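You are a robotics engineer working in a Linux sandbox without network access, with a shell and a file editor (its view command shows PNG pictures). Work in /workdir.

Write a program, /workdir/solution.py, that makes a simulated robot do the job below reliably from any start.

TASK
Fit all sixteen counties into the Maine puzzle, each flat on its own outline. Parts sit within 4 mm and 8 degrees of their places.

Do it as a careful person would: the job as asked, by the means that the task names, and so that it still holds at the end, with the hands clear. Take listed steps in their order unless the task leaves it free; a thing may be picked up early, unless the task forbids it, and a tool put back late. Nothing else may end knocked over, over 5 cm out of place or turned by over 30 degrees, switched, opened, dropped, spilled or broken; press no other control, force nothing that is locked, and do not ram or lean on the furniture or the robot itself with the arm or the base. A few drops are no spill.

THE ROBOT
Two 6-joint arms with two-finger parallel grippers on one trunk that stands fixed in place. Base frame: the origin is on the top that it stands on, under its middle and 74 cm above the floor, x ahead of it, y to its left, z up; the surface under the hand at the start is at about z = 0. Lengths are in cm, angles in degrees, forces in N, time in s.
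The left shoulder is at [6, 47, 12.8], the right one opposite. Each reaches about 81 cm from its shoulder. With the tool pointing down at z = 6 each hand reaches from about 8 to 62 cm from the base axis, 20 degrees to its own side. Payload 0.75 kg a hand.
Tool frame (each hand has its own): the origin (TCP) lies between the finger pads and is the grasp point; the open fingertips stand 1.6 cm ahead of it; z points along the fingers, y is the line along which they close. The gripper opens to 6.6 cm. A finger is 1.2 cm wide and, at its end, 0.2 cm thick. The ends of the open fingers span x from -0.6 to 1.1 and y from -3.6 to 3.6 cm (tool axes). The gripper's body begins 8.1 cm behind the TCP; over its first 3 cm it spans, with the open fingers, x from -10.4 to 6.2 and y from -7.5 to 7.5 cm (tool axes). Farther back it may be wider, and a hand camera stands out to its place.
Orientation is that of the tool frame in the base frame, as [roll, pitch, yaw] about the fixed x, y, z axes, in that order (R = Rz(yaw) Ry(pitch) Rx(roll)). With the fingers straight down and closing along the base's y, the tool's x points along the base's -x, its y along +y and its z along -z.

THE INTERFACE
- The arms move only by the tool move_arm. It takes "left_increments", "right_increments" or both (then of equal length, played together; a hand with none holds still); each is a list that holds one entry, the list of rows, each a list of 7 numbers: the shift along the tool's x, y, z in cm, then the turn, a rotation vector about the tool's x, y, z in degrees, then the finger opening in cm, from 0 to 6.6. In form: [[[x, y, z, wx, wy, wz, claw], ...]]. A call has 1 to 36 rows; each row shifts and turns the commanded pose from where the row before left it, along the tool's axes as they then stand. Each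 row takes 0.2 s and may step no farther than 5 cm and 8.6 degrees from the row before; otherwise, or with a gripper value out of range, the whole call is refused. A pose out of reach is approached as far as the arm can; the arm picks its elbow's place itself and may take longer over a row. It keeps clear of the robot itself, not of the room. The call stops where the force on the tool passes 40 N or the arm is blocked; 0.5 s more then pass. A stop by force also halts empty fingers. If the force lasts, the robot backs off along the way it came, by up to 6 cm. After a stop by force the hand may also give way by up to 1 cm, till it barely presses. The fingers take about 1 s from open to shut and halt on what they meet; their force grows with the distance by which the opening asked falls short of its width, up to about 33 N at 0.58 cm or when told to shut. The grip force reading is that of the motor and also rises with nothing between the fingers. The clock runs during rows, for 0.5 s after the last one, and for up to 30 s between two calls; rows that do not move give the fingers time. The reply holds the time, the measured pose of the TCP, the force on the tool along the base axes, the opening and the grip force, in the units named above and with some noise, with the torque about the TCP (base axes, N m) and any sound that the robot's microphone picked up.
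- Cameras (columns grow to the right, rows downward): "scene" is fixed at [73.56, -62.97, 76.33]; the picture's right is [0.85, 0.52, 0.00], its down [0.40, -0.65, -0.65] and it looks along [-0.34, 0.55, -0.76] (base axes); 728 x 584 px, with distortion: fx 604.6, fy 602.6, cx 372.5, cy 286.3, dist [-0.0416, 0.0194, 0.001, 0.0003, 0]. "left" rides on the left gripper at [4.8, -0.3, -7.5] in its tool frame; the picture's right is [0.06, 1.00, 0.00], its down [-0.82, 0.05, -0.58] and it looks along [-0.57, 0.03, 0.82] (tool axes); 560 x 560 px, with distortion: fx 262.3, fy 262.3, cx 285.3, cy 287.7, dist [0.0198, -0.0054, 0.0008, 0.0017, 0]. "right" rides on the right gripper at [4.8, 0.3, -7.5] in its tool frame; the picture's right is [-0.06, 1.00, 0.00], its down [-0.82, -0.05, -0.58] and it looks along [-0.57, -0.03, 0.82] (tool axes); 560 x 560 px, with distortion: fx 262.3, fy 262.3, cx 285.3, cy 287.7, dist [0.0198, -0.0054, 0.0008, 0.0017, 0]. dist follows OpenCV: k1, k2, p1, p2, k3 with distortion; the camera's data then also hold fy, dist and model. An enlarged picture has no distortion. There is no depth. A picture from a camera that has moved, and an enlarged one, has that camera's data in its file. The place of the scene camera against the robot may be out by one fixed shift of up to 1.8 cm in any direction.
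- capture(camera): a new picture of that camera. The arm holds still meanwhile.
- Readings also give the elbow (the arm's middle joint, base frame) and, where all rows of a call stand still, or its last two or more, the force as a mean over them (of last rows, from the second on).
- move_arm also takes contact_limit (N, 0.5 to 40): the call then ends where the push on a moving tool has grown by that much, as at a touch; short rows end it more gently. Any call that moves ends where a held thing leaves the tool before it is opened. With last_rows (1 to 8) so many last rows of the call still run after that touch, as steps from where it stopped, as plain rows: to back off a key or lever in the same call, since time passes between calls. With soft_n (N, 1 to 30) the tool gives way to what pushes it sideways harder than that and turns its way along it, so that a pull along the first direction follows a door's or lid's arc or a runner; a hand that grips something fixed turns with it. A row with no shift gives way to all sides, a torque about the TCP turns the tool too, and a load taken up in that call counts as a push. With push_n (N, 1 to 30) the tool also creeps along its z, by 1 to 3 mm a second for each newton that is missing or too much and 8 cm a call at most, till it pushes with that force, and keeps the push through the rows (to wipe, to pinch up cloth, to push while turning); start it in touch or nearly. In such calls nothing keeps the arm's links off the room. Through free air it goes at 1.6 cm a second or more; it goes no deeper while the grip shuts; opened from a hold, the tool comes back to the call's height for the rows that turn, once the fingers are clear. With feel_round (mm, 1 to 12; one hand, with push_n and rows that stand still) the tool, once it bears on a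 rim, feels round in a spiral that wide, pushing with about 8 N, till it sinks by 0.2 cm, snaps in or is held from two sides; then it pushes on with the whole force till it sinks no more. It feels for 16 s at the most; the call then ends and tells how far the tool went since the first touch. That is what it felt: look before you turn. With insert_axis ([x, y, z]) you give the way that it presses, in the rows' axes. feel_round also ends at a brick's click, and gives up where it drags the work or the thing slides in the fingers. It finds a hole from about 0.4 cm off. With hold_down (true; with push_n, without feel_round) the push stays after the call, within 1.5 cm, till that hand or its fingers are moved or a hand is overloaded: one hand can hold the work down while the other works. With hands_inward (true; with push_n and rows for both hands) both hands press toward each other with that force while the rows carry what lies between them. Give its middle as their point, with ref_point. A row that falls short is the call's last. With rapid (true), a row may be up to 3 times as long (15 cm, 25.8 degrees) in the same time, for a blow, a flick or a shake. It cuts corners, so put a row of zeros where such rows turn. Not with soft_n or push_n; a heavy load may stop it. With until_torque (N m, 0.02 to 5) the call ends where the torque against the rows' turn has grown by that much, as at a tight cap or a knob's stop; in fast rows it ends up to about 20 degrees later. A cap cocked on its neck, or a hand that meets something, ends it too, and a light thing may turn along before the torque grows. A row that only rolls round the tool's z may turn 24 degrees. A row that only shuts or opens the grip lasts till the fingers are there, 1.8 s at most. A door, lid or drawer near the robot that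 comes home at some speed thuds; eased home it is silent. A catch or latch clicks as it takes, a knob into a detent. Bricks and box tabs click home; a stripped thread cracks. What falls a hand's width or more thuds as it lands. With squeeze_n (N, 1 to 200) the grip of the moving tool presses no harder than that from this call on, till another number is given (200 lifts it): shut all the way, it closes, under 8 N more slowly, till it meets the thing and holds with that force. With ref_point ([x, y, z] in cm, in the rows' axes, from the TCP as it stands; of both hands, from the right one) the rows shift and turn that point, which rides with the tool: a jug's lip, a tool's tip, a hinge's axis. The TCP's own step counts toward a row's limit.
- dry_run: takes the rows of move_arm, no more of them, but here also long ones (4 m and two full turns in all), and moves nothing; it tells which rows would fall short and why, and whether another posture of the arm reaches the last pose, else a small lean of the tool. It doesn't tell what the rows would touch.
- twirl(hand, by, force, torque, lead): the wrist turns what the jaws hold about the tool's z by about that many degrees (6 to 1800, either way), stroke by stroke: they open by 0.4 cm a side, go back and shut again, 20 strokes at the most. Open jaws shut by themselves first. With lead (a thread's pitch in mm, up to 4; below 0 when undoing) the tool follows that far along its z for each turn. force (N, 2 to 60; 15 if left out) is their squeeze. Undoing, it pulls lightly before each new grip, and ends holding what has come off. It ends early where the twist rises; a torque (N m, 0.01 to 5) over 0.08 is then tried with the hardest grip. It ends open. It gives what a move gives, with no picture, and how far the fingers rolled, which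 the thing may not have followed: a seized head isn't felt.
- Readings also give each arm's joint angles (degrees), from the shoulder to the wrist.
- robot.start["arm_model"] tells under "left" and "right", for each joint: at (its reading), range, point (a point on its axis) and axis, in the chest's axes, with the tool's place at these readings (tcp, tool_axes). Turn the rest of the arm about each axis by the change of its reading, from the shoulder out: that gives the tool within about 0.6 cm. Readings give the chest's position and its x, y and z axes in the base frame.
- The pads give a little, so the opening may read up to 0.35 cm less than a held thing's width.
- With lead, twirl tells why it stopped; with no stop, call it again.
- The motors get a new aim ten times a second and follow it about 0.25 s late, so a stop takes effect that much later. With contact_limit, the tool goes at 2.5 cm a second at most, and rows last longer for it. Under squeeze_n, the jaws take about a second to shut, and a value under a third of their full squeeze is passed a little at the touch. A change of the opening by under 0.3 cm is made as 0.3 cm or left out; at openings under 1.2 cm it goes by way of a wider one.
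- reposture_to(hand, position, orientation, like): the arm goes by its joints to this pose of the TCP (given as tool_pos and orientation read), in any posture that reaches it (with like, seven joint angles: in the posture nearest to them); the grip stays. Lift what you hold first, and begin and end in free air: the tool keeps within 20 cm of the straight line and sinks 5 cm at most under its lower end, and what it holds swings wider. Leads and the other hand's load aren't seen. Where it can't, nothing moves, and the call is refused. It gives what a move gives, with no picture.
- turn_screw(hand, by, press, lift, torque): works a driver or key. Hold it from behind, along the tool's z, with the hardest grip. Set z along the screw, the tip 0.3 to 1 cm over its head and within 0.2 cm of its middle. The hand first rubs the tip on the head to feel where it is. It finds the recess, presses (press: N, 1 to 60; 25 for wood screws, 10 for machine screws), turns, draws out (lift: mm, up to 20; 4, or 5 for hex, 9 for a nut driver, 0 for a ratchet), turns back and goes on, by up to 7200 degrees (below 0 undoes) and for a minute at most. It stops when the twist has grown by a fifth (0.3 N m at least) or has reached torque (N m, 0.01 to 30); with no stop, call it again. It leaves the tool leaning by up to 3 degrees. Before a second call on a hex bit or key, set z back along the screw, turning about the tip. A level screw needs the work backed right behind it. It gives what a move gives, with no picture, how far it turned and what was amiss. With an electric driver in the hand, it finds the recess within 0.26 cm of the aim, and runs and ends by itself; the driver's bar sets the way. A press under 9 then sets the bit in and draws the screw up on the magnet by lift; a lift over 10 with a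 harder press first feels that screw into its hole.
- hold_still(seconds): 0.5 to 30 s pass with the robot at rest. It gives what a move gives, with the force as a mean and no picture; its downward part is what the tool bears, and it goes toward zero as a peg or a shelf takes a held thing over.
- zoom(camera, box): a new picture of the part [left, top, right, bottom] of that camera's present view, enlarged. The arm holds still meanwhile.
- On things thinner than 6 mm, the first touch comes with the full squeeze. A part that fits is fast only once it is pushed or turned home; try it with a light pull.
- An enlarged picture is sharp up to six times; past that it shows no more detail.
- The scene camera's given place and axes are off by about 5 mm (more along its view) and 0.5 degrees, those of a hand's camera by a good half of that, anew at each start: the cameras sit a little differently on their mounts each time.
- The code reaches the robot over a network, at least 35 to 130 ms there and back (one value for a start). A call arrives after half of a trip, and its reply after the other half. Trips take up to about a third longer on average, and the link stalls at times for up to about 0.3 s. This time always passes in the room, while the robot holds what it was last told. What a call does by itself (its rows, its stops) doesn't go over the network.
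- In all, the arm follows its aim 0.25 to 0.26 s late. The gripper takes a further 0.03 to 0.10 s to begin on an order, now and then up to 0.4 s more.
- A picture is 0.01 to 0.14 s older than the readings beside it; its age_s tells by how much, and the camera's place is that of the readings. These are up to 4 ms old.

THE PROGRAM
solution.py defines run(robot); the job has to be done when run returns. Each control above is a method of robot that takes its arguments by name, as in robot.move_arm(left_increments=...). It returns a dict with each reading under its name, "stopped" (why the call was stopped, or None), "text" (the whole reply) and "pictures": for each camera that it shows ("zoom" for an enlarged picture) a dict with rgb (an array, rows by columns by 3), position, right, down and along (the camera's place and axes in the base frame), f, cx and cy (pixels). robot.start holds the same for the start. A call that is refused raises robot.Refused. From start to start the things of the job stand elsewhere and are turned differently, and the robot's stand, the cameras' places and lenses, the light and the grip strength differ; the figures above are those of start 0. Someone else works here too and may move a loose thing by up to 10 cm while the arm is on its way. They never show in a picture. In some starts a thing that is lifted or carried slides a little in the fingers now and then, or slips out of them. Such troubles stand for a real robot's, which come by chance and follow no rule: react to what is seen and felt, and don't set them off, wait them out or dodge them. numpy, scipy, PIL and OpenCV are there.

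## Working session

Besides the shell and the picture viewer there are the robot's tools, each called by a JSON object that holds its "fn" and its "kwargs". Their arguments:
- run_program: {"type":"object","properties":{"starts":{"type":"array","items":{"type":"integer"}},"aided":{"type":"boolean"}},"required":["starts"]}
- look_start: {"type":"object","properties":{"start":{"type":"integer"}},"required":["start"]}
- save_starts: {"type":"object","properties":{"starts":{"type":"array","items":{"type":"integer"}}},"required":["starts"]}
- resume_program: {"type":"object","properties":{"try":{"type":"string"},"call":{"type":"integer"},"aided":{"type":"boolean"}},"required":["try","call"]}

Start 0 reads:
clock: 0.0
left_tool_pos: [33.17, 11.98, 21.71]
left_orientation: [179.0, -0.9, 179.8]
left_wrist_force: [-0.4, -0.7, 0.1]
left_wrist_torque: [0.01, 0.0, 0.01]
left_width: 6.6
left_grip_force: 0.1
left_joint angles: [52.1, 17.8, 0.0, 68.1, 0.1, 95.4, 51.9]
left_elbow: [15.09, 35.31, 39.5]
right_tool_pos: [32.02, -14.56, 21.75]
right_orientation: [-179.0, -0.9, -179.6]
right_wrist_force: [0.5, -1.1, -0.4]
right_wrist_torque: [0.01, -0.03, 0.01]
right_width: 6.6
right_grip_force: 0.1
right_joint angles: [51.2, 12.0, 0.0, 76.5, 0.1, 92.9, 50.8]
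right_elbow: [13.6, -37.61, 40.9]
chest position: [-0.0, 0.01, 12.79]
chest axes: [[1.0, 0.0, 0.0], [0.0, 1.0, 0.0], [0.0, 0.0, 1.0]]
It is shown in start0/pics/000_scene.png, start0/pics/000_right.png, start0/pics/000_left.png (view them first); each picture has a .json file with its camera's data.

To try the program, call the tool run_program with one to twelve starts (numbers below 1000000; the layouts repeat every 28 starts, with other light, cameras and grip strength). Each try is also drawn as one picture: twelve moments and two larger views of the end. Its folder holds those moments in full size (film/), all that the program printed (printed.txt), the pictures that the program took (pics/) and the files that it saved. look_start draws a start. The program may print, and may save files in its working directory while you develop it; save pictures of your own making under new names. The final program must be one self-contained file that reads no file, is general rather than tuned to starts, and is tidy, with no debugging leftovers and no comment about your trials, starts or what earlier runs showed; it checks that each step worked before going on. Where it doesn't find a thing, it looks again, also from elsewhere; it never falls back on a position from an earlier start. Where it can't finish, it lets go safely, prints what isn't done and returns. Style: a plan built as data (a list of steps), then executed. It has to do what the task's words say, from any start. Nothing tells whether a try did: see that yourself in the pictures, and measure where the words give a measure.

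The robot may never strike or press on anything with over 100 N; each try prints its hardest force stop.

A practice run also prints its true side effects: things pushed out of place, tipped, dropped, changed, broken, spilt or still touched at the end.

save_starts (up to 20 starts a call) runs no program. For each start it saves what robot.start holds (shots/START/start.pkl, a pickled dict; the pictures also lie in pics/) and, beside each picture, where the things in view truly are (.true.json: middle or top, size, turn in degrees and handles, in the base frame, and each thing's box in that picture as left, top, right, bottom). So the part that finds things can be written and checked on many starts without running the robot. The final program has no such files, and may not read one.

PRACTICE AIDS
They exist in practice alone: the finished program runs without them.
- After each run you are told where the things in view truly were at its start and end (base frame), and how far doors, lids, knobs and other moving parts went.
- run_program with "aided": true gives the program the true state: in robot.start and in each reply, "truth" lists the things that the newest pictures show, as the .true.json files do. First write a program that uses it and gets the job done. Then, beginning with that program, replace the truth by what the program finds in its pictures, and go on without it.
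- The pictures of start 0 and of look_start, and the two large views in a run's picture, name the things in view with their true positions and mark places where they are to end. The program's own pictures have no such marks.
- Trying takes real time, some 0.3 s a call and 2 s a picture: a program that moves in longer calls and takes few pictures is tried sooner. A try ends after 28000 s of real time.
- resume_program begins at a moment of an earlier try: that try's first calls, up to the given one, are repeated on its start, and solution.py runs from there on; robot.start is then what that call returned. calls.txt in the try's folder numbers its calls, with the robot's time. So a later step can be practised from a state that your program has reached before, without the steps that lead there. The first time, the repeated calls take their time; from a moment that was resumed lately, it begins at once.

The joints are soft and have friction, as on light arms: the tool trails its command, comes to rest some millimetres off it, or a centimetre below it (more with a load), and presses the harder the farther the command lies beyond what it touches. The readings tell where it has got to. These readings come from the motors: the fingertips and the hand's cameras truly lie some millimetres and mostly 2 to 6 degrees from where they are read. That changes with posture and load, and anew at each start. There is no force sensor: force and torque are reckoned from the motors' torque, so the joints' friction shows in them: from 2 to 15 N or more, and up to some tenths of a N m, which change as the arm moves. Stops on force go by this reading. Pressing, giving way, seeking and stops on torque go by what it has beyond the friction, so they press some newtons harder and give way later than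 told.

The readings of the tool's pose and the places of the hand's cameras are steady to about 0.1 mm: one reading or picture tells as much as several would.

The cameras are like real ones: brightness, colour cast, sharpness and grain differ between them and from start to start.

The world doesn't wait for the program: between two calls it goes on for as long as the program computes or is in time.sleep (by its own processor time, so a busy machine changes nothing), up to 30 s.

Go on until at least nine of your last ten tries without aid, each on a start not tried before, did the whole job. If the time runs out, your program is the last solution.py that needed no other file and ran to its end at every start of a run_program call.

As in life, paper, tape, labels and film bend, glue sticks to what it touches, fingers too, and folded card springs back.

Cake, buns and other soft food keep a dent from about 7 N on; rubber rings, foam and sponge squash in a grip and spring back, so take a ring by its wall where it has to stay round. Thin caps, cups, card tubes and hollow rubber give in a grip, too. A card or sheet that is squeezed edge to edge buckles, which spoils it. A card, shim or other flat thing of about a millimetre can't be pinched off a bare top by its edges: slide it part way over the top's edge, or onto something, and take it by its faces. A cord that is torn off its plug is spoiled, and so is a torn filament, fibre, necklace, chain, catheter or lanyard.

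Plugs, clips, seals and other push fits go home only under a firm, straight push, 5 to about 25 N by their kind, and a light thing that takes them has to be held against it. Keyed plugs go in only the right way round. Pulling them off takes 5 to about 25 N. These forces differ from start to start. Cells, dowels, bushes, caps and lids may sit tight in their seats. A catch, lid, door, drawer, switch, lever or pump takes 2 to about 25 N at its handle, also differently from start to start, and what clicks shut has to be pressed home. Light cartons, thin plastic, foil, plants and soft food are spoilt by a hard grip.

```bash
cd /workdir; ls -laR . | head -50; cat start0/pics/*.json; nproc; free -g; python3 -c "import cv2, scipy, numpy; print(cv2.__version__, scipy.__version__, numpy.__version__)"
```

```text
.:
total 16
drwxr-xr-x  4 agent agent 4096 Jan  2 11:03 .
drwxr-xr-x 22 root  root  4096 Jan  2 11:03 ..
drwxr-xr-x  2 agent agent 4096 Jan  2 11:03 pics
drwxr-xr-x  3 agent agent 4096 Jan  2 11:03 start0

./pics:
total 8
drwxr-xr-x 2 agent agent 4096 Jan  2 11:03 .
drwxr-xr-x 4 agent agent 4096 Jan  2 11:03 ..

./start0:
total 12
drwxr-xr-x 3 agent agent 4096 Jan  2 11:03 .
drwxr-xr-x 4 agent agent 4096 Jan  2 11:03 ..
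drwxr-xr-x 2 agent agent 4096 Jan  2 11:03 pics

./start0/pics:
total 1412
drwxr-xr-x 2 agent agent   4096 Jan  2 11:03 .
drwxr-xr-x 3 agent agent   4096 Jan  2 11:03 ..
-rw-r--r-- 1 agent agent    271 Jan  1  1970 000_left.json
-rw-r--r-- 1 agent agent 384393 Jan  1  1970 000_left.png
-rw-r--r-- 1 agent agent    272 Jan  1  1970 000_right.json
-rw-r--r-- 1 agent agent 423121 Jan  1  1970 000_right.png
-rw-r--r-- 1 agent agent    271 Jan  1  1970 000_scene.json
-rw-r--r-- 1 agent agent 611103 Jan  1  1970 000_scene.png
{"position": [28.56, 11.6, 29.27], "right": [-0.0554, 0.9983, 0.0163], "down": [0.8255, 0.0366, 0.5632], "along": [0.5617, 0.0446, -0.8261], "f": 262.3, "cx": 285.3, "cy": 287.7, "fy": 262.3, "dist": [0.0198, -0.0054, 0.0008, 0.0017, 0], "model": "radial", "age_s": 0.03}{"position": [27.38, -14.26, 29.18], "right": [0.052, 0.9985, -0.02], "down": [0.8255, -0.0317, 0.5635], "along": [0.562, -0.0459, -0.8258], "f": 262.3, "cx": 285.3, "cy": 287.7, "fy": 262.3, "dist": [0.0198, -0.0054, 0.0008, 0.0017, 0], "model": "radial", "age_s": 0.041}{"position": [73.56, -62.97, 76.33], "right": [0.8512, 0.5248, 0.0], "down": [0.3984, -0.6462, -0.6509], "along": [-0.3416, 0.5541, -0.7591], "f": 604.6, "cx": 372.5, "cy": 286.3, "fy": 602.6, "dist": [-0.0416, 0.0194, 0.001, 0.0003, 0], "model": "radial", "age_s": 0.05}2
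               total        used        free      shared  buff/cache   available
Mem:               3           0           3           0           0           3
Swap:              0           0           0
4.12.0 1.16.1 2.3.5
```

View /workdir/start0/pics/000_scene.png

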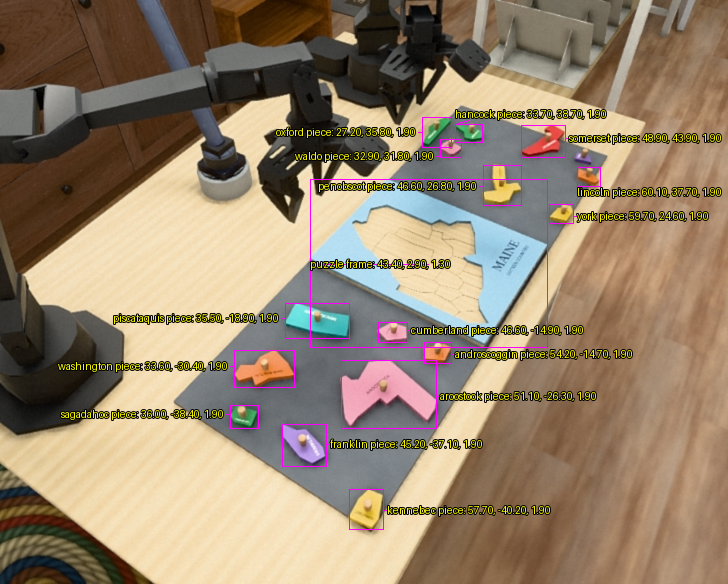

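View /workdir/start0/pics/000_left.png

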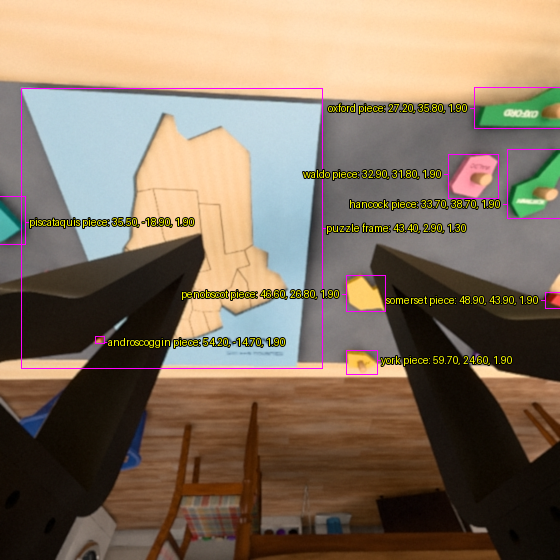

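View /workdir/start0/pics/000_right.png

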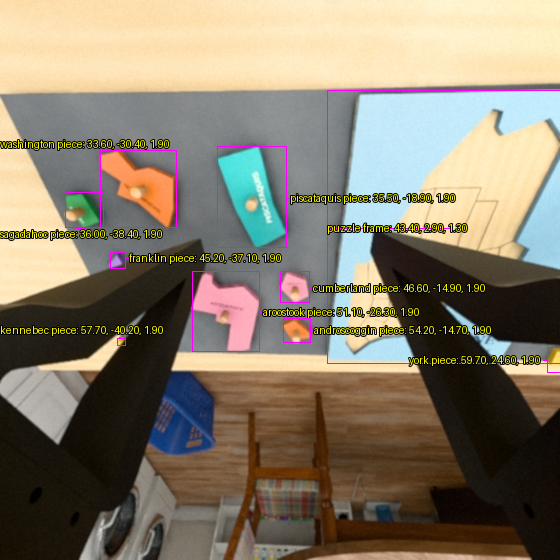

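{"fn": "save_starts", "kwargs": {"starts": [0,1,2,3,4,5,6,7,8,9,10,11,12,13]}}

```text
shots/0: start.pkl, pics/000_scene.true.json, pics/000_right.true.json, pics/000_left.true.json
shots/1: start.pkl, pics/000_scene.true.json, pics/000_right.true.json, pics/000_left.true.json
shots/2: start.pkl, pics/000_scene.true.json, pics/000_right.true.json, pics/000_left.true.json
shots/3: start.pkl, pics/000_scene.true.json, pics/000_right.true.json, pics/000_left.true.json
shots/4: start.pkl, pics/000_scene.true.json, pics/000_right.true.json, pics/000_left.true.json
shots/5: start.pkl, pics/000_scene.true.json, pics/000_right.true.json, pics/000_left.true.json
shots/6: start.pkl, pics/000_scene.true.json, pics/000_right.true.json, pics/000_left.true.json
shots/7: start.pkl, pics/000_scene.true.json, pics/000_right.true.json, pics/000_left.true.json
shots/8: start.pkl, pics/000_scene.true.json, pics/000_right.true.json, pics/000_left.true.json
shots/9: start.pkl, pics/000_scene.true.json, pics/000_right.true.json, pics/000_left.true.json
shots/10: start.pkl, pics/000_scene.true.json, pics/000_right.true.json, pics/000_left.true.json
shots/11: start.pkl, pics/000_scene.true.json, pics/000_right.true.json, pics/000_left.true.json
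shots/12: start.pkl, pics/000_scene.true.json, pics/000_right.true.json, pics/000_left.true.json
shots/13: start.pkl, pics/000_scene.true.json, pics/000_right.true.json, pics/000_left.true.json
```

{"fn": "look_start", "kwargs": {"start": 1}}

```text
clock: 0.0
left_tool_pos: [33.77, 10.14, 25.13]
left_orientation: [178.9, -0.9, 179.7]
left_wrist_force: [0.9, -0.4, 0.8]
left_wrist_torque: [0.06, 0.02, 0.01]
left_width: 6.6
left_grip_force: 0.0
left_joint angles: [53.0, 23.7, 0.0, 52.4, 0.1, 105.3, 52.6]
left_elbow: [16.49, 33.0, 37.9]
right_tool_pos: [36.33, -20.56, 21.78]
right_orientation: [-179.1, -0.9, -179.6]
right_wrist_force: [0.4, -0.1, 0.2]
right_wrist_torque: [0.02, 0.03, -0.02]
right_width: 6.6
right_grip_force: 0.1
right_joint angles: [41.2, 9.2, 0.0, 80.2, -0.1, 91.9, 40.8]
right_elbow: [14.1, -39.99, 41.49]
chest position: [-0.02, -0.0, 12.81]
chest axes: [[1.0, 0.0, 0.0], [0.0, 1.0, 0.0], [0.0, 0.0, 1.0]]
pictures: runs/002_start1/pics/000_scene.png, runs/002_start1/pics/000_right.png, runs/002_start1/pics/000_left.png
```

```bash
cd /workdir; ls shots/0 shots/0/pics; cat shots/0/pics/000_scene.true.json; python3 -c "
import pickle
d=pickle.load(open('shots/0/start.pkl','rb'))
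for k,v in d.items():
    if k=='pictures':
        for c,p in v.items():
            print(c,{a:(b if a!='rgb' else b.shape) for a,b in p.items()})
    else: print(k,v)
"
```

```text
shots/0:
pics
start.pkl

shots/0/pics:
000_left.json
000_left.png
000_left.true.json
000_right.json
000_right.png
000_right.true.json
000_scene.json
000_scene.png
000_scene.true.json
{"time_s": 0.0, "things": [{"name": "puzzle frame", "centre": [43.4, 2.9, 1.3], "size": [25.0, 33.0, 1.3], "yaw": 89.0, "tilt": 0, "foot_top_z": [0.6, 1.9], "box": [310, 179, 547, 347]}, {"name": "aroostook piece", "centre": [51.1, -26.3, 1.9], "size": [11.6, 13.4, 2.6], "yaw": 75.0, "tilt": 0, "foot_top_z": [0.6, 3.2], "box": [341, 360, 436, 428]}, {"name": "somerset piece", "centre": [48.9, 43.9, 1.9], "size": [6.9, 12.4, 2.6], "yaw": 161.0, "tilt": 0, "foot_top_z": [0.6, 3.2], "box": [521, 125, 565, 157]}, {"name": "piscataquis piece", "centre": [35.5, -18.9, 1.9], "size": [4.7, 10.0, 2.6], "yaw": 103.0, "tilt": 0, "foot_top_z": [0.6, 3.2], "box": [285, 303, 349, 338]}, {"name": "penobscot piece", "centre": [46.6, 26.8, 1.9], "size": [7.2, 11.1, 2.6], "yaw": 26.0, "tilt": 0, "foot_top_z": [0.6, 3.2], "box": [483, 165, 521, 205]}, {"name": "washington piece", "centre": [33.6, -30.4, 1.9], "size": [6.2, 8.8, 2.6], "yaw": 124.0, "tilt": 0, "foot_top_z": [0.6, 3.2], "box": [234, 350, 294, 387]}, {"name": "oxford piece", "centre": [27.2, 35.8, 1.9], "size": [3.1, 10.7, 2.6], "yaw": 178.0, "tilt": 0, "foot_top_z": [0.6, 3.2], "box": [422, 117, 451, 147]}, {"name": "franklin piece", "centre": [45.2, -37.1, 1.9], "size": [3.9, 7.3, 2.6], "yaw": 63.0, "tilt": 0, "foot_top_z": [0.6, 3.2], "box": [282, 424, 326, 466]}, {"name": "hancock piece", "centre": [33.7, 38.7, 1.9], "size": [4.1, 6.7, 2.6], "yaw": 87.0, "tilt":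 0, "foot_top_z": [0.6, 3.2], "box": [455, 124, 482, 142]}, {"name": "kennebec piece", "centre": [57.7, -40.2, 1.9], "size": [3.5, 4.3, 2.6], "yaw": -172.0, "tilt": 0, "foot_top_z": [0.6, 3.2], "box": [349, 489, 383, 529]}, {"name": "waldo piece", "centre": [32.9, 31.8, 1.9], "size": [3.9, 3.5, 2.6], "yaw": 173.0, "tilt": 0, "foot_top_z": [0.6, 3.2], "box": [440, 139, 461, 157]}, {"name": "cumberland piece", "centre": [46.6, -14.9, 1.9], "size": [3.7, 4.6, 2.6], "yaw": 91.0, "tilt": 0, "foot_top_z": [0.6, 3.2], "box": [378, 322, 407, 342]}, {"name": "york piece", "centre": [59.7, 24.6, 1.9], "size": [3.4, 5.2, 2.6], "yaw": -41.0, "tilt": 0, "foot_top_z": [0.6, 3.2], "box": [549, 204, 573, 223]}, {"name": "androscoggin piece", "centre": [54.2, -14.7, 1.9], "size": [3.0, 4.1, 2.6], "yaw": 121.0, "tilt": 0, "foot_top_z": [0.6, 3.2], "box": [424, 342, 451, 363]}, {"name": "lincoln piece", "centre": [60.1, 37.7, 1.9], "size": [2.5, 4.8, 2.6], "yaw": -100.0, "tilt": 0, "foot_top_z": [0.6, 3.2], "box": [577, 167, 600, 186]}, {"name": "sagadahoc piece", "centre": [36.0, -38.4, 1.9], "size": [2.7, 3.5, 2.6], "yaw": 98.0, "tilt": 0, "foot_top_z": [0.6, 3.2], "box": [230, 405, 258, 428]}]}stopped None
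text clock: 0.0
left_tool_pos: [33.17, 11.98, 21.71]
left_orientation: [179.0, -0.9, 179.8]
left_wrist_force: [-0.4, -0.7, 0.1]
left_wrist_torque: [0.01, 0.0, 0.01]
left_width: 6.6
left_grip_force: 0.1
left_joint angles: [52.1, 17.8, 0.0, 68.1, 0.1, 95.4, 51.9]
left_elbow: [15.09, 35.31, 39.5]
right_tool_pos: [32.02, -14.56, 21.75]
right_orientation: [-179.0, -0.9, -179.6]
right_wrist_force: [0.5, -1.1, -0.4]
right_wrist_torque: [0.01, -0.03, 0.01]
right_width: 6.6
right_grip_force: 0.1
right_joint angles: [51.2, 12.0, 0.0, 76.5, 0.1, 92.9, 50.8]
right_elbow: [13.6, -37.61, 40.9]
chest position: [-0.0, 0.01, 12.79]
chest axes: [[1.0, 0.0, 0.0], [0.0, 1.0, 0.0], [0.0, 0.0, 1.0]]
clock 0.0
left_tool_pos [33.17, 11.98, 21.71]
left_orientation [179.0, -0.9, 179.8]
left_wrist_force [-0.4, -0.7, 0.1]
left_wrist_torque [0.01, 0.0, 0.01]
left_width 6.6
left_grip_force 0.1
left_joint angles [52.1, 17.8, 0.0, 68.1, 0.1, 95.4, 51.9]
left_elbow [15.09, 35.31, 39.5]
right_tool_pos [32.02, -14.56, 21.75]
right_orientation [-179.0, -0.9, -179.6]
right_wrist_force [0.5, -1.1, -0.4]
right_wrist_torque [0.01, -0.03, 0.01]
right_width 6.6
right_grip_force 0.1
right_joint angles [51.2, 12.0, 0.0, 76.5, 0.1, 92.9, 50.8]
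right_elbow [13.6, -37.61, 40.9]
chest position [-0.0, 0.01, 12.79]
chest axes [[1.0, 0.0, 0.0], [0.0, 1.0, 0.0], [0.0, 0.0, 1.0]]
scene {'position': array([ 73.56, -62.97,  76.33]), 'right': array([0.8512, 0.5248, 0.    ]), 'down': array([ 0.3984, -0.6462, -0.6509]), 'along': array([-0.3416,  0.5541, -0.7591]), 'f': 604.6, 'cx': 372.5, 'cy': 286.3, 'fy': 602.6, 'dist': array([-0.0416,  0.0194,  0.001 ,  0.0003,  0.    ]), 'model': 'radial', 'age_s': 0.05, 'rgb': (584, 728, 3)}
right {'position': array([ 27.38, -14.26,  29.18]), 'right': array([ 0.052 ,  0.9985, -0.02  ]), 'down': array([ 0.8255, -0.0317,  0.5635]), 'along': array([ 0.562 , -0.0459, -0.8258]), 'f': 262.3, 'cx': 285.3, 'cy': 287.7, 'fy': 262.3, 'dist': array([ 0.0198, -0.0054,  0.0008,  0.0017,  0.    ]), 'model': 'radial', 'age_s': 0.041, 'rgb': (560, 560, 3)}
left {'position': array([28.56, 11.6 , 29.27]), 'right': array([-0.0554,  0.9983,  0.0163]), 'down': array([0.8255, 0.0366, 0.5632]), 'along': array([ 0.5617,  0.0446, -0.8261]), 'f': 262.3, 'cx': 285.3, 'cy': 287.7, 'fy': 262.3, 'dist': array([ 0.0198, -0.0054,  0.0008,  0.0017,  0.    ]), 'model': 'radial', 'age_s': 0.03, 'rgb': (560, 560, 3)}
arm_model {'left': {'at': [52.12, 17.84, 0.0, 68.05, 0.14, 95.43, 51.85], 'range': [[-175.0, 175.0], [-104.0, 70.0], [0.0, 0.0], [2.0, 178.0], [-175.0, 175.0], [-105.0, 126.0], [-175.0, 175.0]], 'point': [[6.0, 47.0, -4.8], [6.0, 47.0, 0.0], [6.0, 47.0, 0.0], [15.12, 35.27, 26.74], [27.37, 19.52, 28.17], [33.49, 11.65, 28.89], [33.33, 11.83, 18.41]], 'axis': [[0.0, 0.0, -1.0], [0.7893, 0.6139, 0.0], [0.0, 0.0, 0.0], [0.7893, 0.6139, 0.0], [-0.6124, 0.7873, -0.0717], [0.7894, 0.6138, -0.0024], [0.016, -0.0167, 0.9997]], 'slides': [False, False, False, False, False, False, False], 'tcp': [33.18, 11.98, 8.92],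 'tool_axes': [[-0.9999, 0.0041, 0.0153], [0.0043, 0.9999, 0.0166], [-0.0152, 0.0167, -0.9997]]}, 'right': {'at': [51.25, 12.0, 0.0, 76.49, 0.08, 92.9, 50.76], 'range': [[-175.0, 175.0], [-104.0, 70.0], [0.0, 0.0], [2.0, 178.0], [-175.0, 175.0], [-105.0, 126.0], [-175.0, 175.0]], 'point': [[6.0, -47.0, -4.8], [6.0, -47.0, 0.0], [6.0, -47.0, 0.0], [13.55, -37.59, 28.11], [26.07, -22.0, 28.64], [32.33, -14.2, 28.9], [32.16, -14.39, 18.43]], 'axis': [[0.0, 0.0, 1.0], [-0.7798, 0.626, 0.0], [0.0, 0.0, 0.0], [-0.7798, 0.626, 0.0], [0.6258, 0.7796, 0.0264], [-0.7799, 0.626, 0.0013], [-0.0162, -0.0181, -0.9997]], 'slides': [False, False, False, False, False, False, False], 'tcp': [32.01, -14.57, 8.93], 'tool_axes': [[-0.9999, -0.0075, 0.0156], [-0.0078, 0.9998, -0.018], [-0.0154, -0.0181, -0.9997]]}}
```

View /workdir/runs/002_start1/pics/000_scene.png

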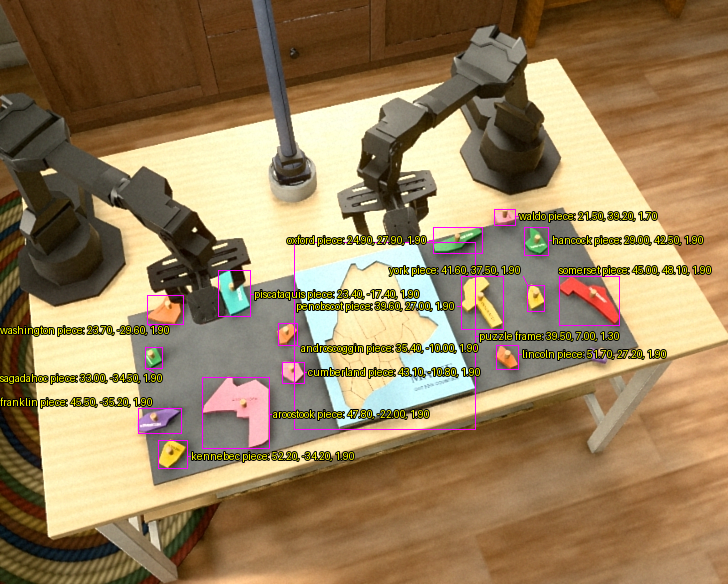

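```bash
cd /workdir; mkdir -p view; python3 -c "
import pickle,cv2,numpy as np
ims=[]
for s in range(2,14):
    d=pickle.load(open(f'shots/{s}/start.pkl','rb'))
    p=d['pictures']['scene']
    print(s,p['rgb'].shape,p['position'],p['along'],p['f'],d['left_tool_pos'],d['right_tool_pos'], d['pictures']['left']['f'],d['pictures']['left']['rgb'].shape)
    ims.append(cv2.resize(p['rgb'][...,::-1],(640,513)))
m=np.vstack([np.hstack(ims[i*3:i*3+3]) for i in range(2)])
cv2.imwrite('view/m1.png',m)
m=np.vstack([np.hstack(ims[6+i*3:6+i*3+3]) for i in range(2)])
cv2.imwrite('view/m2.png',m)
"; cat shots/0/pics/000_left.true.json; echo; cat shots/0/pics/000_right.true.json
```

```text
2 (584, 728, 3) [101.19  34.34  84.03] [-0.5299 -0.284  -0.7991] 606.8 [33.23, 11.73, 21.69] [26.94, -10.24, 27.25] 262.3 (560, 560, 3)
3 (584, 728, 3) [98.15 18.93 83.81] [-0.6268 -0.2043 -0.7519] 558.1 [34.14, 8.5, 21.7] [31.02, -16.82, 25.2] 262.3 (560, 560, 3)
4 (584, 728, 3) [119.76 -13.62  67.66] [-0.7809  0.1929 -0.5942] 537.1 [33.25, 11.89, 25.98] [31.79, -15.1, 21.75] 262.3 (560, 560, 3)
5 (584, 728, 3) [102.57 -20.36  86.1 ] [-0.5962  0.1588 -0.787 ] 580.2 [34.69, 5.69, 21.63] [30.38, -17.97, 26.62] 262.3 (560, 560, 3)
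6 (584, 728, 3) [83.07 75.42 69.39] [-0.3906 -0.627  -0.674 ] 549.6 [31.91, 14.95, 21.76] [32.3, -14.15, 25.08] 262.3 (560, 560, 3)
7 (584, 728, 3) [143.3  -13.38  85.31] [-0.8118  0.1295 -0.5693] 757.1 [34.05, 8.97, 21.67] [31.74, -15.15, 21.74] 262.3 (560, 560, 3)
8 (584, 728, 3) [89.82 42.73 78.81] [-0.5647 -0.3776 -0.7339] 571.2 [33.86, 10.05, 25.53] [36.45, -20.14, 21.81] 262.3 (560, 560, 3)
9 (584, 728, 3) [98.32 30.58 90.85] [-0.4915 -0.2607 -0.8309] 566.8 [30.46, 18.06, 25.12] [33.48, -10.64, 21.71] 262.3 (560, 560, 3)
10 (584, 728, 3) [92.13 33.25 82.84] [-0.5436 -0.3767 -0.7501] 589.6 [34.51, 7.21, 21.65] [32.21, -26.74, 28.61] 262.3 (560, 560, 3)
11 (584, 728, 3) [ 86.51 -46.48  84.29] [-0.3894  0.4521 -0.8025] 604.6 [32.94, 12.45, 21.73] [32.92, -12.47, 26.42] 262.3 (560, 560, 3)
12 (584, 728, 3) [137.56  25.81  82.9 ] [-0.8008 -0.2021 -0.5638] 757.1 [34.16, 8.67, 21.72] [30.92, -17.14, 28.81] 262.3 (560, 560, 3)
13 (584, 728, 3) [81.26 41.45 95.07] [-0.3607 -0.3617 -0.8597] 482.2 [32.68, 13.4, 26.35] [32.41, -13.66, 21.72] 262.3 (560, 560, 3)
{"time_s": 0.0, "things": [{"name": "puzzle frame", "centre": [43.4, 2.9, 1.3], "size": [25.0, 33.0, 1.3], "yaw": 89.0, "tilt": 0, "foot_top_z": [0.6, 1.9], "box": [21, 88, 322, 368]}, {"name": "aroostook piece", "centre": [51.1, -26.3, 1.9], "size": [11.6, 13.4, 2.6], "yaw": 75.0, "tilt": 0, "foot_top_z": [0.6, 3.2]}, {"name": "somerset piece", "centre": [48.9, 43.9, 1.9], "size": [6.9, 12.4, 2.6], "yaw": 161.0, "tilt": 0, "foot_top_z": [0.6, 3.2], "box": [545, 292, 571, 308]}, {"name": "piscataquis piece", "centre": [35.5, -18.9, 1.9], "size": [4.7, 10.0, 2.6], "yaw": 103.0, "tilt": 0, "foot_top_z": [0.6, 3.2], "box": [-4, 196, 25, 244]}, {"name": "penobscot piece", "centre": [46.6, 26.8, 1.9], "size": [7.2, 11.1, 2.6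], "yaw": 26.0, "tilt": 0, "foot_top_z": [0.6, 3.2], "box": [346, 275, 385, 311]}, {"name": "washington piece", "centre": [33.6, -30.4, 1.9], "size": [6.2, 8.8, 2.6], "yaw": 124.0, "tilt": 0, "foot_top_z": [0.6, 3.2]}, {"name": "oxford piece", "centre": [27.2, 35.8, 1.9], "size": [3.1, 10.7, 2.6], "yaw": 178.0, "tilt": 0, "foot_top_z": [0.6, 3.2], "box": [474, 87, 578, 128]}, {"name": "franklin piece", "centre": [45.2, -37.1, 1.9], "size": [3.9, 7.3, 2.6], "yaw": 63.0, "tilt": 0, "foot_top_z": [0.6, 3.2]}, {"name": "hancock piece", "centre": [33.7, 38.7, 1.9], "size": [4.1, 6.7, 2.6], "yaw": 87.0, "tilt": 0, "foot_top_z": [0.6, 3.2], "box": [507, 149, 563, 218]}, {"name": "kennebec piece", "centre": [57.7, -40.2, 1.9], "size": [3.5, 4.3, 2.6], "yaw": -172.0, "tilt": 0, "foot_top_z": [0.6, 3.2]}, {"name": "waldo piece", "centre": [32.9, 31.8, 1.9], "size": [3.9, 3.5, 2.6], "yaw": 173.0, "tilt": 0, "foot_top_z": [0.6, 3.2], "box": [448, 154, 498, 198]}, {"name": "cumberland piece", "centre": [46.6, -14.9, 1.9], "size": [3.7, 4.6, 2.6], "yaw": 91.0, "tilt": 0, "foot_top_z": [0.6, 3.2]}, {"name": "york piece", "centre": [59.7, 24.6, 1.9], "size": [3.4, 5.2, 2.6], "yaw": -41.0, "tilt": 0, "foot_top_z": [0.6, 3.2], "box": [346, 350, 377, 374]}, {"name": "androscoggin piece", "centre": [54.2, -14.7, 1.9], "size": [3.0, 4.1, 2.6], "yaw": 121.0, "tilt": 0, "foot_top_z": [0.6, 3.2], "box": [95, 336, 104, 343]}, {"name": "lincoln piece", "centre": [60.1, 37.7, 1.9], "size": [2.5, 4.8, 2.6], "yaw": -100.0, "tilt": 0, "foot_top_z": [0.6, 3.2]}, {"name": "sagadahoc piece", "centre": [36.0, -38.4, 1.9], "size": [2.7, 3.5, 2.6], "yaw": 98.0, "tilt": 0, "foot_top_z": [0.6, 3.2]}]}
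{"time_s": 0.0, "things": [{"name": "puzzle frame", "centre": [43.4, 2.9, 1.3], "size": [25.0, 33.0, 1.3], "yaw": 89.0, "tilt": 0, "foot_top_z": [0.6, 1.9], "box": [327, 90, 578, 363]}, {"name": "aroostook piece", "centre": [51.1, -26.3, 1.9], "size": [11.6, 13.4, 2.6], "yaw": 75.0, "tilt": 0, "foot_top_z": [0.6, 3.2], "box": [192, 271, 259, 351]}, {"name": "somerset piece", "centre": [48.9, 43.9, 1.9], "size": [6.9, 12.4, 2.6], "yaw": 161.0, "tilt": 0, "foot_top_z": [0.6, 3.2]}, {"name": "piscataquis piece", "centre": [35.5, -18.9, 1.9], "size": [4.7, 10.0, 2.6], "yaw": 103.0, "tilt": 0, "foot_top_z": [0.6, 3.2], "box": [217, 146, 286, 247]}, {"name": "penobscot piece", "centre": [46.6, 26.8, 1.9], "size": [7.2, 11.1, 2.6], "yaw": 26.0, "tilt": 0, "foot_top_z": [0.6, 3.2]}, {"name": "washington piece", "centre": [33.6, -30.4, 1.9], "size": [6.2, 8.8, 2.6], "yaw": 124.0, "tilt": 0, "foot_top_z": [0.6, 3.2], "box": [100, 150, 176, 227]}, {"name": "oxford piece", "centre": [27.2, 35.8, 1.9], "size": [3.1, 10.7, 2.6], "yaw": 178.0, "tilt": 0, "foot_top_z": [0.6, 3.2]}, {"name": "franklin piece", "centre": [45.2, -37.1, 1.9], "size": [3.9, 7.3, 2.6], "yaw": 63.0, "tilt": 0, "foot_top_z": [0.6, 3.2], "box": [110, 252, 125, 268]}, {"name": "hancock piece", "centre": [33.7, 38.7, 1.9], "size": [4.1, 6.7, 2.6], "yaw": 87.0, "tilt": 0, "foot_top_z": [0.6, 3.2]}, {"name": "kennebec piece", "centre": [57.7, -40.2, 1.9], "size": [3.5, 4.3, 2.6], "yaw": -172.0, "tilt": 0, "foot_top_z": [0.6, 3.2], "box": [117, 338, 125, 345]}, {"name": "waldo piece", "centre": [32.9, 31.8, 1.9], "size": [3.9, 3.5, 2.6], "yaw": 173.0, "tilt": 0, "foot_top_z": [0.6, 3.2]}, {"name": "cumberland piece", "centre": [46.6, -14.9, 1.9], "size": [3.7, 4.6, 2.6], "yaw": 91.0, "tilt": 0, "foot_top_z": [0.6, 3.2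], "box": [280, 271, 309, 302]}, {"name": "york piece", "centre": [59.7, 24.6, 1.9], "size": [3.4, 5.2, 2.6], "yaw": -41.0, "tilt": 0, "foot_top_z": [0.6, 3.2], "box": [547, 347, 578, 372]}, {"name": "androscoggin piece", "centre": [54.2, -14.7, 1.9], "size": [3.0, 4.1, 2.6], "yaw": 121.0, "tilt": 0, "foot_top_z": [0.6, 3.2], "box": [283, 318, 310, 342]}, {"name": "lincoln piece", "centre": [60.1, 37.7, 1.9], "size": [2.5, 4.8, 2.6], "yaw": -100.0, "tilt": 0, "foot_top_z": [0.6, 3.2]}, {"name": "sagadahoc piece", "centre": [36.0, -38.4, 1.9], "size": [2.7, 3.5, 2.6], "yaw": 98.0, "tilt": 0, "foot_top_z": [0.6, 3.2], "box": [65, 192, 103, 227]}]}
```

View /workdir/view/m1.png

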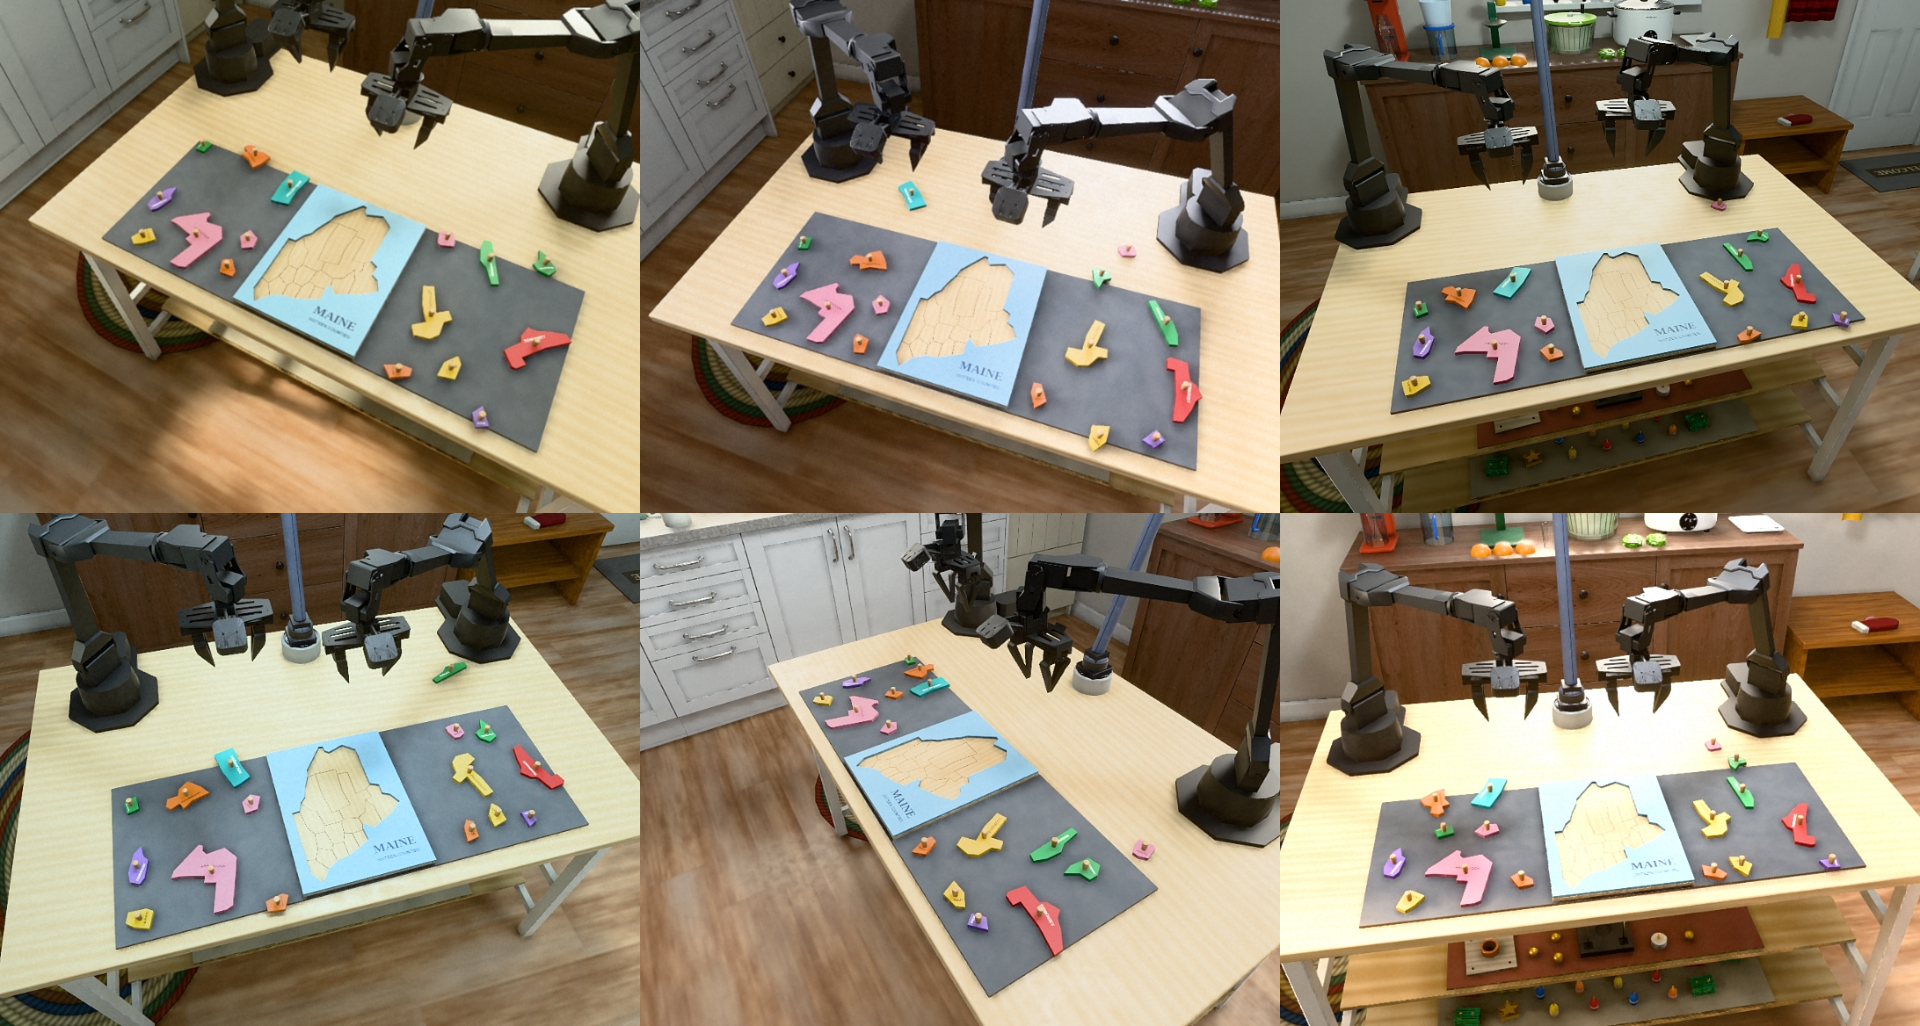

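{"fn": "save_starts", "kwargs": {"starts": [14,15,16,17,18,19,20,21,22,23,24,25,26,27]}}

```text
shots/14: start.pkl, pics/000_scene.true.json, pics/000_right.true.json, pics/000_left.true.json
shots/15: start.pkl, pics/000_scene.true.json, pics/000_right.true.json, pics/000_left.true.json
shots/16: start.pkl, pics/000_scene.true.json, pics/000_right.true.json, pics/000_left.true.json
shots/17: start.pkl, pics/000_scene.true.json, pics/000_right.true.json, pics/000_left.true.json
shots/18: start.pkl, pics/000_scene.true.json, pics/000_right.true.json, pics/000_left.true.json
shots/19: start.pkl, pics/000_scene.true.json, pics/000_right.true.json, pics/000_left.true.json
shots/20: start.pkl, pics/000_scene.true.json, pics/000_right.true.json, pics/000_left.true.json
shots/21: start.pkl, pics/000_scene.true.json, pics/000_right.true.json, pics/000_left.true.json
shots/22: start.pkl, pics/000_scene.true.json, pics/000_right.true.json, pics/000_left.true.json
shots/23: start.pkl, pics/000_scene.true.json, pics/000_right.true.json, pics/000_left.true.json
shots/24: start.pkl, pics/000_scene.true.json, pics/000_right.true.json, pics/000_left.true.json
shots/25: start.pkl, pics/000_scene.true.json, pics/000_right.true.json, pics/000_left.true.json
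shots/26: start.pkl, pics/000_scene.true.json, pics/000_right.true.json, pics/000_left.true.json
shots/27: start.pkl, pics/000_scene.true.json, pics/000_right.true.json, pics/000_left.true.json
```

```bash
cd /workdir; python3 -c "
import json,numpy as np
from collections import defaultdict
T=defaultdict(list)
for s in range(28):
    d={}
    for c in ['scene','left','right']:
        for t in json.load(open(f'shots/{s}/pics/000_{c}.true.json'))['things']:
            d[t['name']]=t
    print(s,len(d),d['puzzle frame']['centre'],d['puzzle frame']['yaw'],d['puzzle frame']['foot_top_z'], [ (k,v['tilt'],v['foot_top_z']) for k,v in d.items() if 'piece' in k and (v['tilt']>0 or v['foot_top_z'][0]!=0.6)])
    for k,v in d.items(): T[k].append(v['centre'][:2]+[v['yaw']]+v['size'])
for k,v in T.items():
    v=np.array(v)
    print(k,len(v),v[:,:2].min(0),v[:,:2].max(0),v[0,3:],np.ptp(v[:,3:],axis=0),sorted(v[:,2].astype(int).tolist()))
"
```

```text
0 16 [43.4, 2.9, 1.3] 89.0 [0.6, 1.9] []
1 16 [39.5, 7.0, 1.3] 90.0 [0.6, 1.9] [('waldo piece', 15, [0.0, 3.4])]
2 16 [49.5, 7.0, 1.3] 90.0 [0.6, 1.9] [('washington piece', 9, [-0.4, 3.9]), ('hancock piece', 7, [-0.1, 3.4])]
3 16 [44.5, 2.0, 1.3] 90.0 [0.6, 1.9] [('piscataquis piece', 0, [0.0, 2.6]), ('hancock piece', 8, [0.0, 3.5]), ('waldo piece', 0, [0.0, 2.6])]
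4 16 [49.5, 7.0, 1.3] 90.0 [0.6, 1.9] [('waldo piece', 0, [0.0, 2.6])]
5 16 [49.4, -2.3, 1.3] 91.0 [0.6, 1.9] [('oxford piece', 0, [0.0, 2.6])]
6 16 [49.9, 7.9, 1.3] 90.0 [0.6, 1.9] [('waldo piece', 0, [0.0, 2.6])]
7 16 [44.5, 2.0, 1.3] 90.0 [0.6, 1.9] [('hancock piece', 8, [-0.1, 3.6]), ('waldo piece', 0, [0.0, 2.6])]
8 16 [35.2, 2.8, 1.3] 91.0 [0.6, 1.9] [('washington piece', 9, [-0.3, 3.9]), ('hancock piece', 6, [-0.1, 3.3])]
9 16 [48.5, 7.3, 1.3] 90.0 [0.6, 1.9] [('waldo piece', 0, [0.0, 2.6])]
10 16 [39.5, -3.0, 1.3] 90.0 [0.6, 1.9] [('washington piece', 13, [-0.6, 4.1])]
11 16 [49.5, 7.0, 1.3] 90.0 [0.6, 1.9] [('waldo piece', 11, [-0.1, 3.5])]
12 16 [34.5, 2.0, 1.3] 90.0 [0.6, 1.9] [('washington piece', 6, [-0.2, 3.4]), ('oxford piece', 7, [-0.1, 3.9])]
13 16 [49.5, 7.0, 1.3] 90.0 [0.6, 1.9] [('piscataquis piece', 6, [0.0, 3.3]), ('hancock piece', 0, [0.0, 2.6]), ('waldo piece', 11, [-0.1, 3.4])]
14 16 [49.5, 7.0, 1.3] 90.0 [0.6, 1.9] []
15 16 [44.5, 2.0, 1.3] 90.0 [0.6, 1.9] [('washington piece', 7, [-0.1, 3.6])]
16 16 [49.1, 1.5, 1.3] 91.0 [0.6, 1.9] [('hancock piece', 8, [-0.1, 3.5])]
17 16 [49.5, 7.0, 1.3] 90.0 [0.6, 1.9] [('washington piece', 0, [0.0, 2.6]), ('hancock piece', 6, [0.0, 3.3]), ('waldo piece', 15, [-0.1, 3.7])]
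18 16 [49.5, 7.0, 1.3] 90.0 [0.6, 1.9] [('waldo piece', 0, [0.0, 2.6])]
19 16 [49.9, 7.5, 1.3] 91.0 [0.6, 1.9] [('washington piece', 0, [0.0, 2.6])]
20 16 [49.8, -3.7, 1.3] 91.0 [0.6, 1.9] []
21 16 [48.9, 6.4, 1.3] 91.0 [0.6, 1.9] [('waldo piece', 10, [-0.1, 3.3])]
22 16 [46.7, 7.9, 1.3] 92.0 [0.6, 1.9] [('piscataquis piece', 0, [0.0, 2.6]), ('hancock piece', 10, [0.0, 3.3])]
23 16 [43.4, 2.5, 1.3] 92.0 [0.6, 1.9] [('oxford piece', 7, [-0.1, 3.5])]
24 16 [33.7, 2.2, 1.3] 89.0 [0.6, 1.9] [('washington piece', 0, [0.0, 2.6]), ('oxford piece', 7, [-0.1, 3.4])]
25 16 [50.1, 2.2, 1.3] 90.0 [0.6, 1.9] [('hancock piece', 0, [0.0, 2.6]), ('waldo piece', 0, [0.0, 2.6])]
26 16 [39.8, 1.4, 1.3] 90.0 [0.6, 1.9] [('waldo piece', 0, [0.0, 2.6])]
27 16 [49.5, 7.0, 1.3] 90.0 [0.6, 1.9] [('piscataquis piece', 5, [0.0, 3.5]), ('hancock piece', 14, [-0.2, 3.5]), ('waldo piece', 0, [0.0, 2.6])]
puzzle frame 28 [33.7 -3.7] [50.1  7.9] [25.  33.   1.3] [0. 0. 0.] [89, 89, 90, 90, 90, 90, 90, 90, 90, 90, 90, 90, 90, 90, 90, 90, 90, 90, 90, 90, 91, 91, 91, 91, 91, 91, 92, 92]
aroostook piece 28 [ 41.5 -32.5] [ 58.7 -20.9] [11.6 13.4  2.6] [0. 0. 0.] [75, 75, 76, 76, 76, 76, 76, 76, 76, 76, 76, 76, 76, 76, 76, 76, 76, 76, 76, 76, 77, 77, 77, 77, 77, 77, 78, 78]
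somerset piece 28 [37.9 33.7] [53.8 50.4] [ 6.9 12.4  2.6] [0. 0. 0.] [-174, -172, -93, -68, -49, -17, -13, -11, -11, -4, 4, 5, 5, 11, 13, 27, 41, 62, 62, 62, 62, 62, 63, 63, 63, 101, 133, 161]
piscataquis piece 28 [ 14.6 -28.2] [ 43.7 -10.3] [ 4.7 10.   2.6] [0. 0. 0.] [-172, -169, -127, -117, -107, -86, -83, -54, -50, -45, -26, -16, 1, 20, 21, 74, 86, 89, 91, 99, 100, 103, 103, 105, 105, 115, 116, 168]
penobscot piece 28 [34.8 15.6] [51.7 30.9] [ 7.2 11.1  2.6] [0. 0. 0.] [-178, -88, -81, -75, -7, 26, 77, 92, 100, 100, 113, 113, 113, 114, 114, 114, 114, 114, 114, 114, 114, 114, 114, 114, 115, 115, 115, 157]
washington piece 28 [  9.1 -40.8] [ 41.4 -20.4] [6.2 8.8 2.6] [0. 0. 0.] [-176, -176, -169, -145, -141, -111, -95, -92, -78, -33, -2, 1, 4, 12, 23, 26, 26, 29, 88, 88, 124, 125, 125, 125, 125, 126, 134, 150]
oxford piece 28 [14.6 23.7] [42.7 40. ] [ 3.1 10.7  2.6] [0. 0. 0.] [-167, -161, -152, -140, -111, -77, -66, -36, -4, 7, 92, 93, 93, 93, 93, 93, 93, 93, 93, 93, 94, 94, 94, 116, 127, 155, 172, 178]
franklin piece 28 [ 30.1 -45.3] [ 56.9 -26.4] [3.9 7.3 2.6] [0. 0. 0.] [-171, -171, -156, -119, -11, -11, 15, 63, 63, 64, 64, 64, 64, 64, 64, 64, 64, 64, 65, 65, 65, 65, 66, 66, 87, 117, 123, 164]
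hancock piece 28 [14.8 25.9] [42.2 44.4] [4.1 6.7 2.6] [0. 0. 0.] [-176, -162, -134, -107, -103, -84, -82, -74, -70, -26, -1, 2, 11, 33, 87, 88, 89, 89, 89, 89, 90, 90, 91, 124, 147, 158, 170, 180]
kennebec piece 28 [ 45.6 -45. ] [ 65.7 -28.6] [3.5 4.3 2.6] [0. 0. 0.] [-172, -164, -159, -127, -100, -95, -93, -65, -33, -15, -11, -5, 11, 47, 51, 55, 55, 55, 55, 55, 55, 55, 56, 56, 57, 83, 159, 163]
waldo piece 28 [14.6 14.9] [36.6 46. ] [3.9 3.5 2.6] [0. 0. 0.] [-177, -168, -155, -127, -124, -119, -115, -62, -44, -38, -36, -26, -14, -11, 2, 17, 20, 28, 39, 66, 74, 89, 92, 105, 110, 133, 135, 173]
cumberland piece 28 [ 36.1 -21.4] [62.5 -9.7] [3.7 4.6 2.6] [0. 0. 0.] [-149, -106, -4, 4, 58, 91, 91, 92, 92, 92, 92, 92, 92, 92, 92, 92, 92, 92, 92, 92, 92, 93, 93, 93, 93, 94, 94, 163]
york piece 28 [41.6 20.6] [65.9 44.4] [3.4 5.2 2.6] [0. 0. 0.] [-160, -145, -143, -128, -128, -123, -48, -41, -28, -18, 15, 16, 28, 34, 43, 47, 52, 53, 54, 54, 54, 83, 92, 94, 108, 109, 145, 155]
androscoggin piece 28 [ 35.4 -38. ] [66.3 -7.9] [3.  4.1 2.6] [0. 0. 0.] [-180, -179, -167, -155, -137, -96, -89, -77, -51, 4, 23, 32, 44, 75, 96, 121, 121, 122, 122, 122, 122, 122, 122, 122, 122, 122, 123, 160]
lincoln piece 28 [37.6 14.3] [65.6 47. ] [2.5 4.8 2.6] [0. 0. 0.] [-168, -165, -163, -147, -147, -100, -97, -79, -67, -48, -32, 5, 8, 25, 47, 76, 83, 110, 110, 110, 110, 110, 110, 111, 111, 140, 169, 176]
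sagadahoc piece 28 [ 21.2 -45.3] [ 66.2 -29.7] [2.7 3.5 2.6] [0. 0. 0.] [-171, -144, -125, -117, -101, -89, -78, -59, 11, 29, 83, 95, 96, 98, 98, 99, 99, 99, 99, 99, 99, 100, 100, 100, 101, 112, 126, 167]
```

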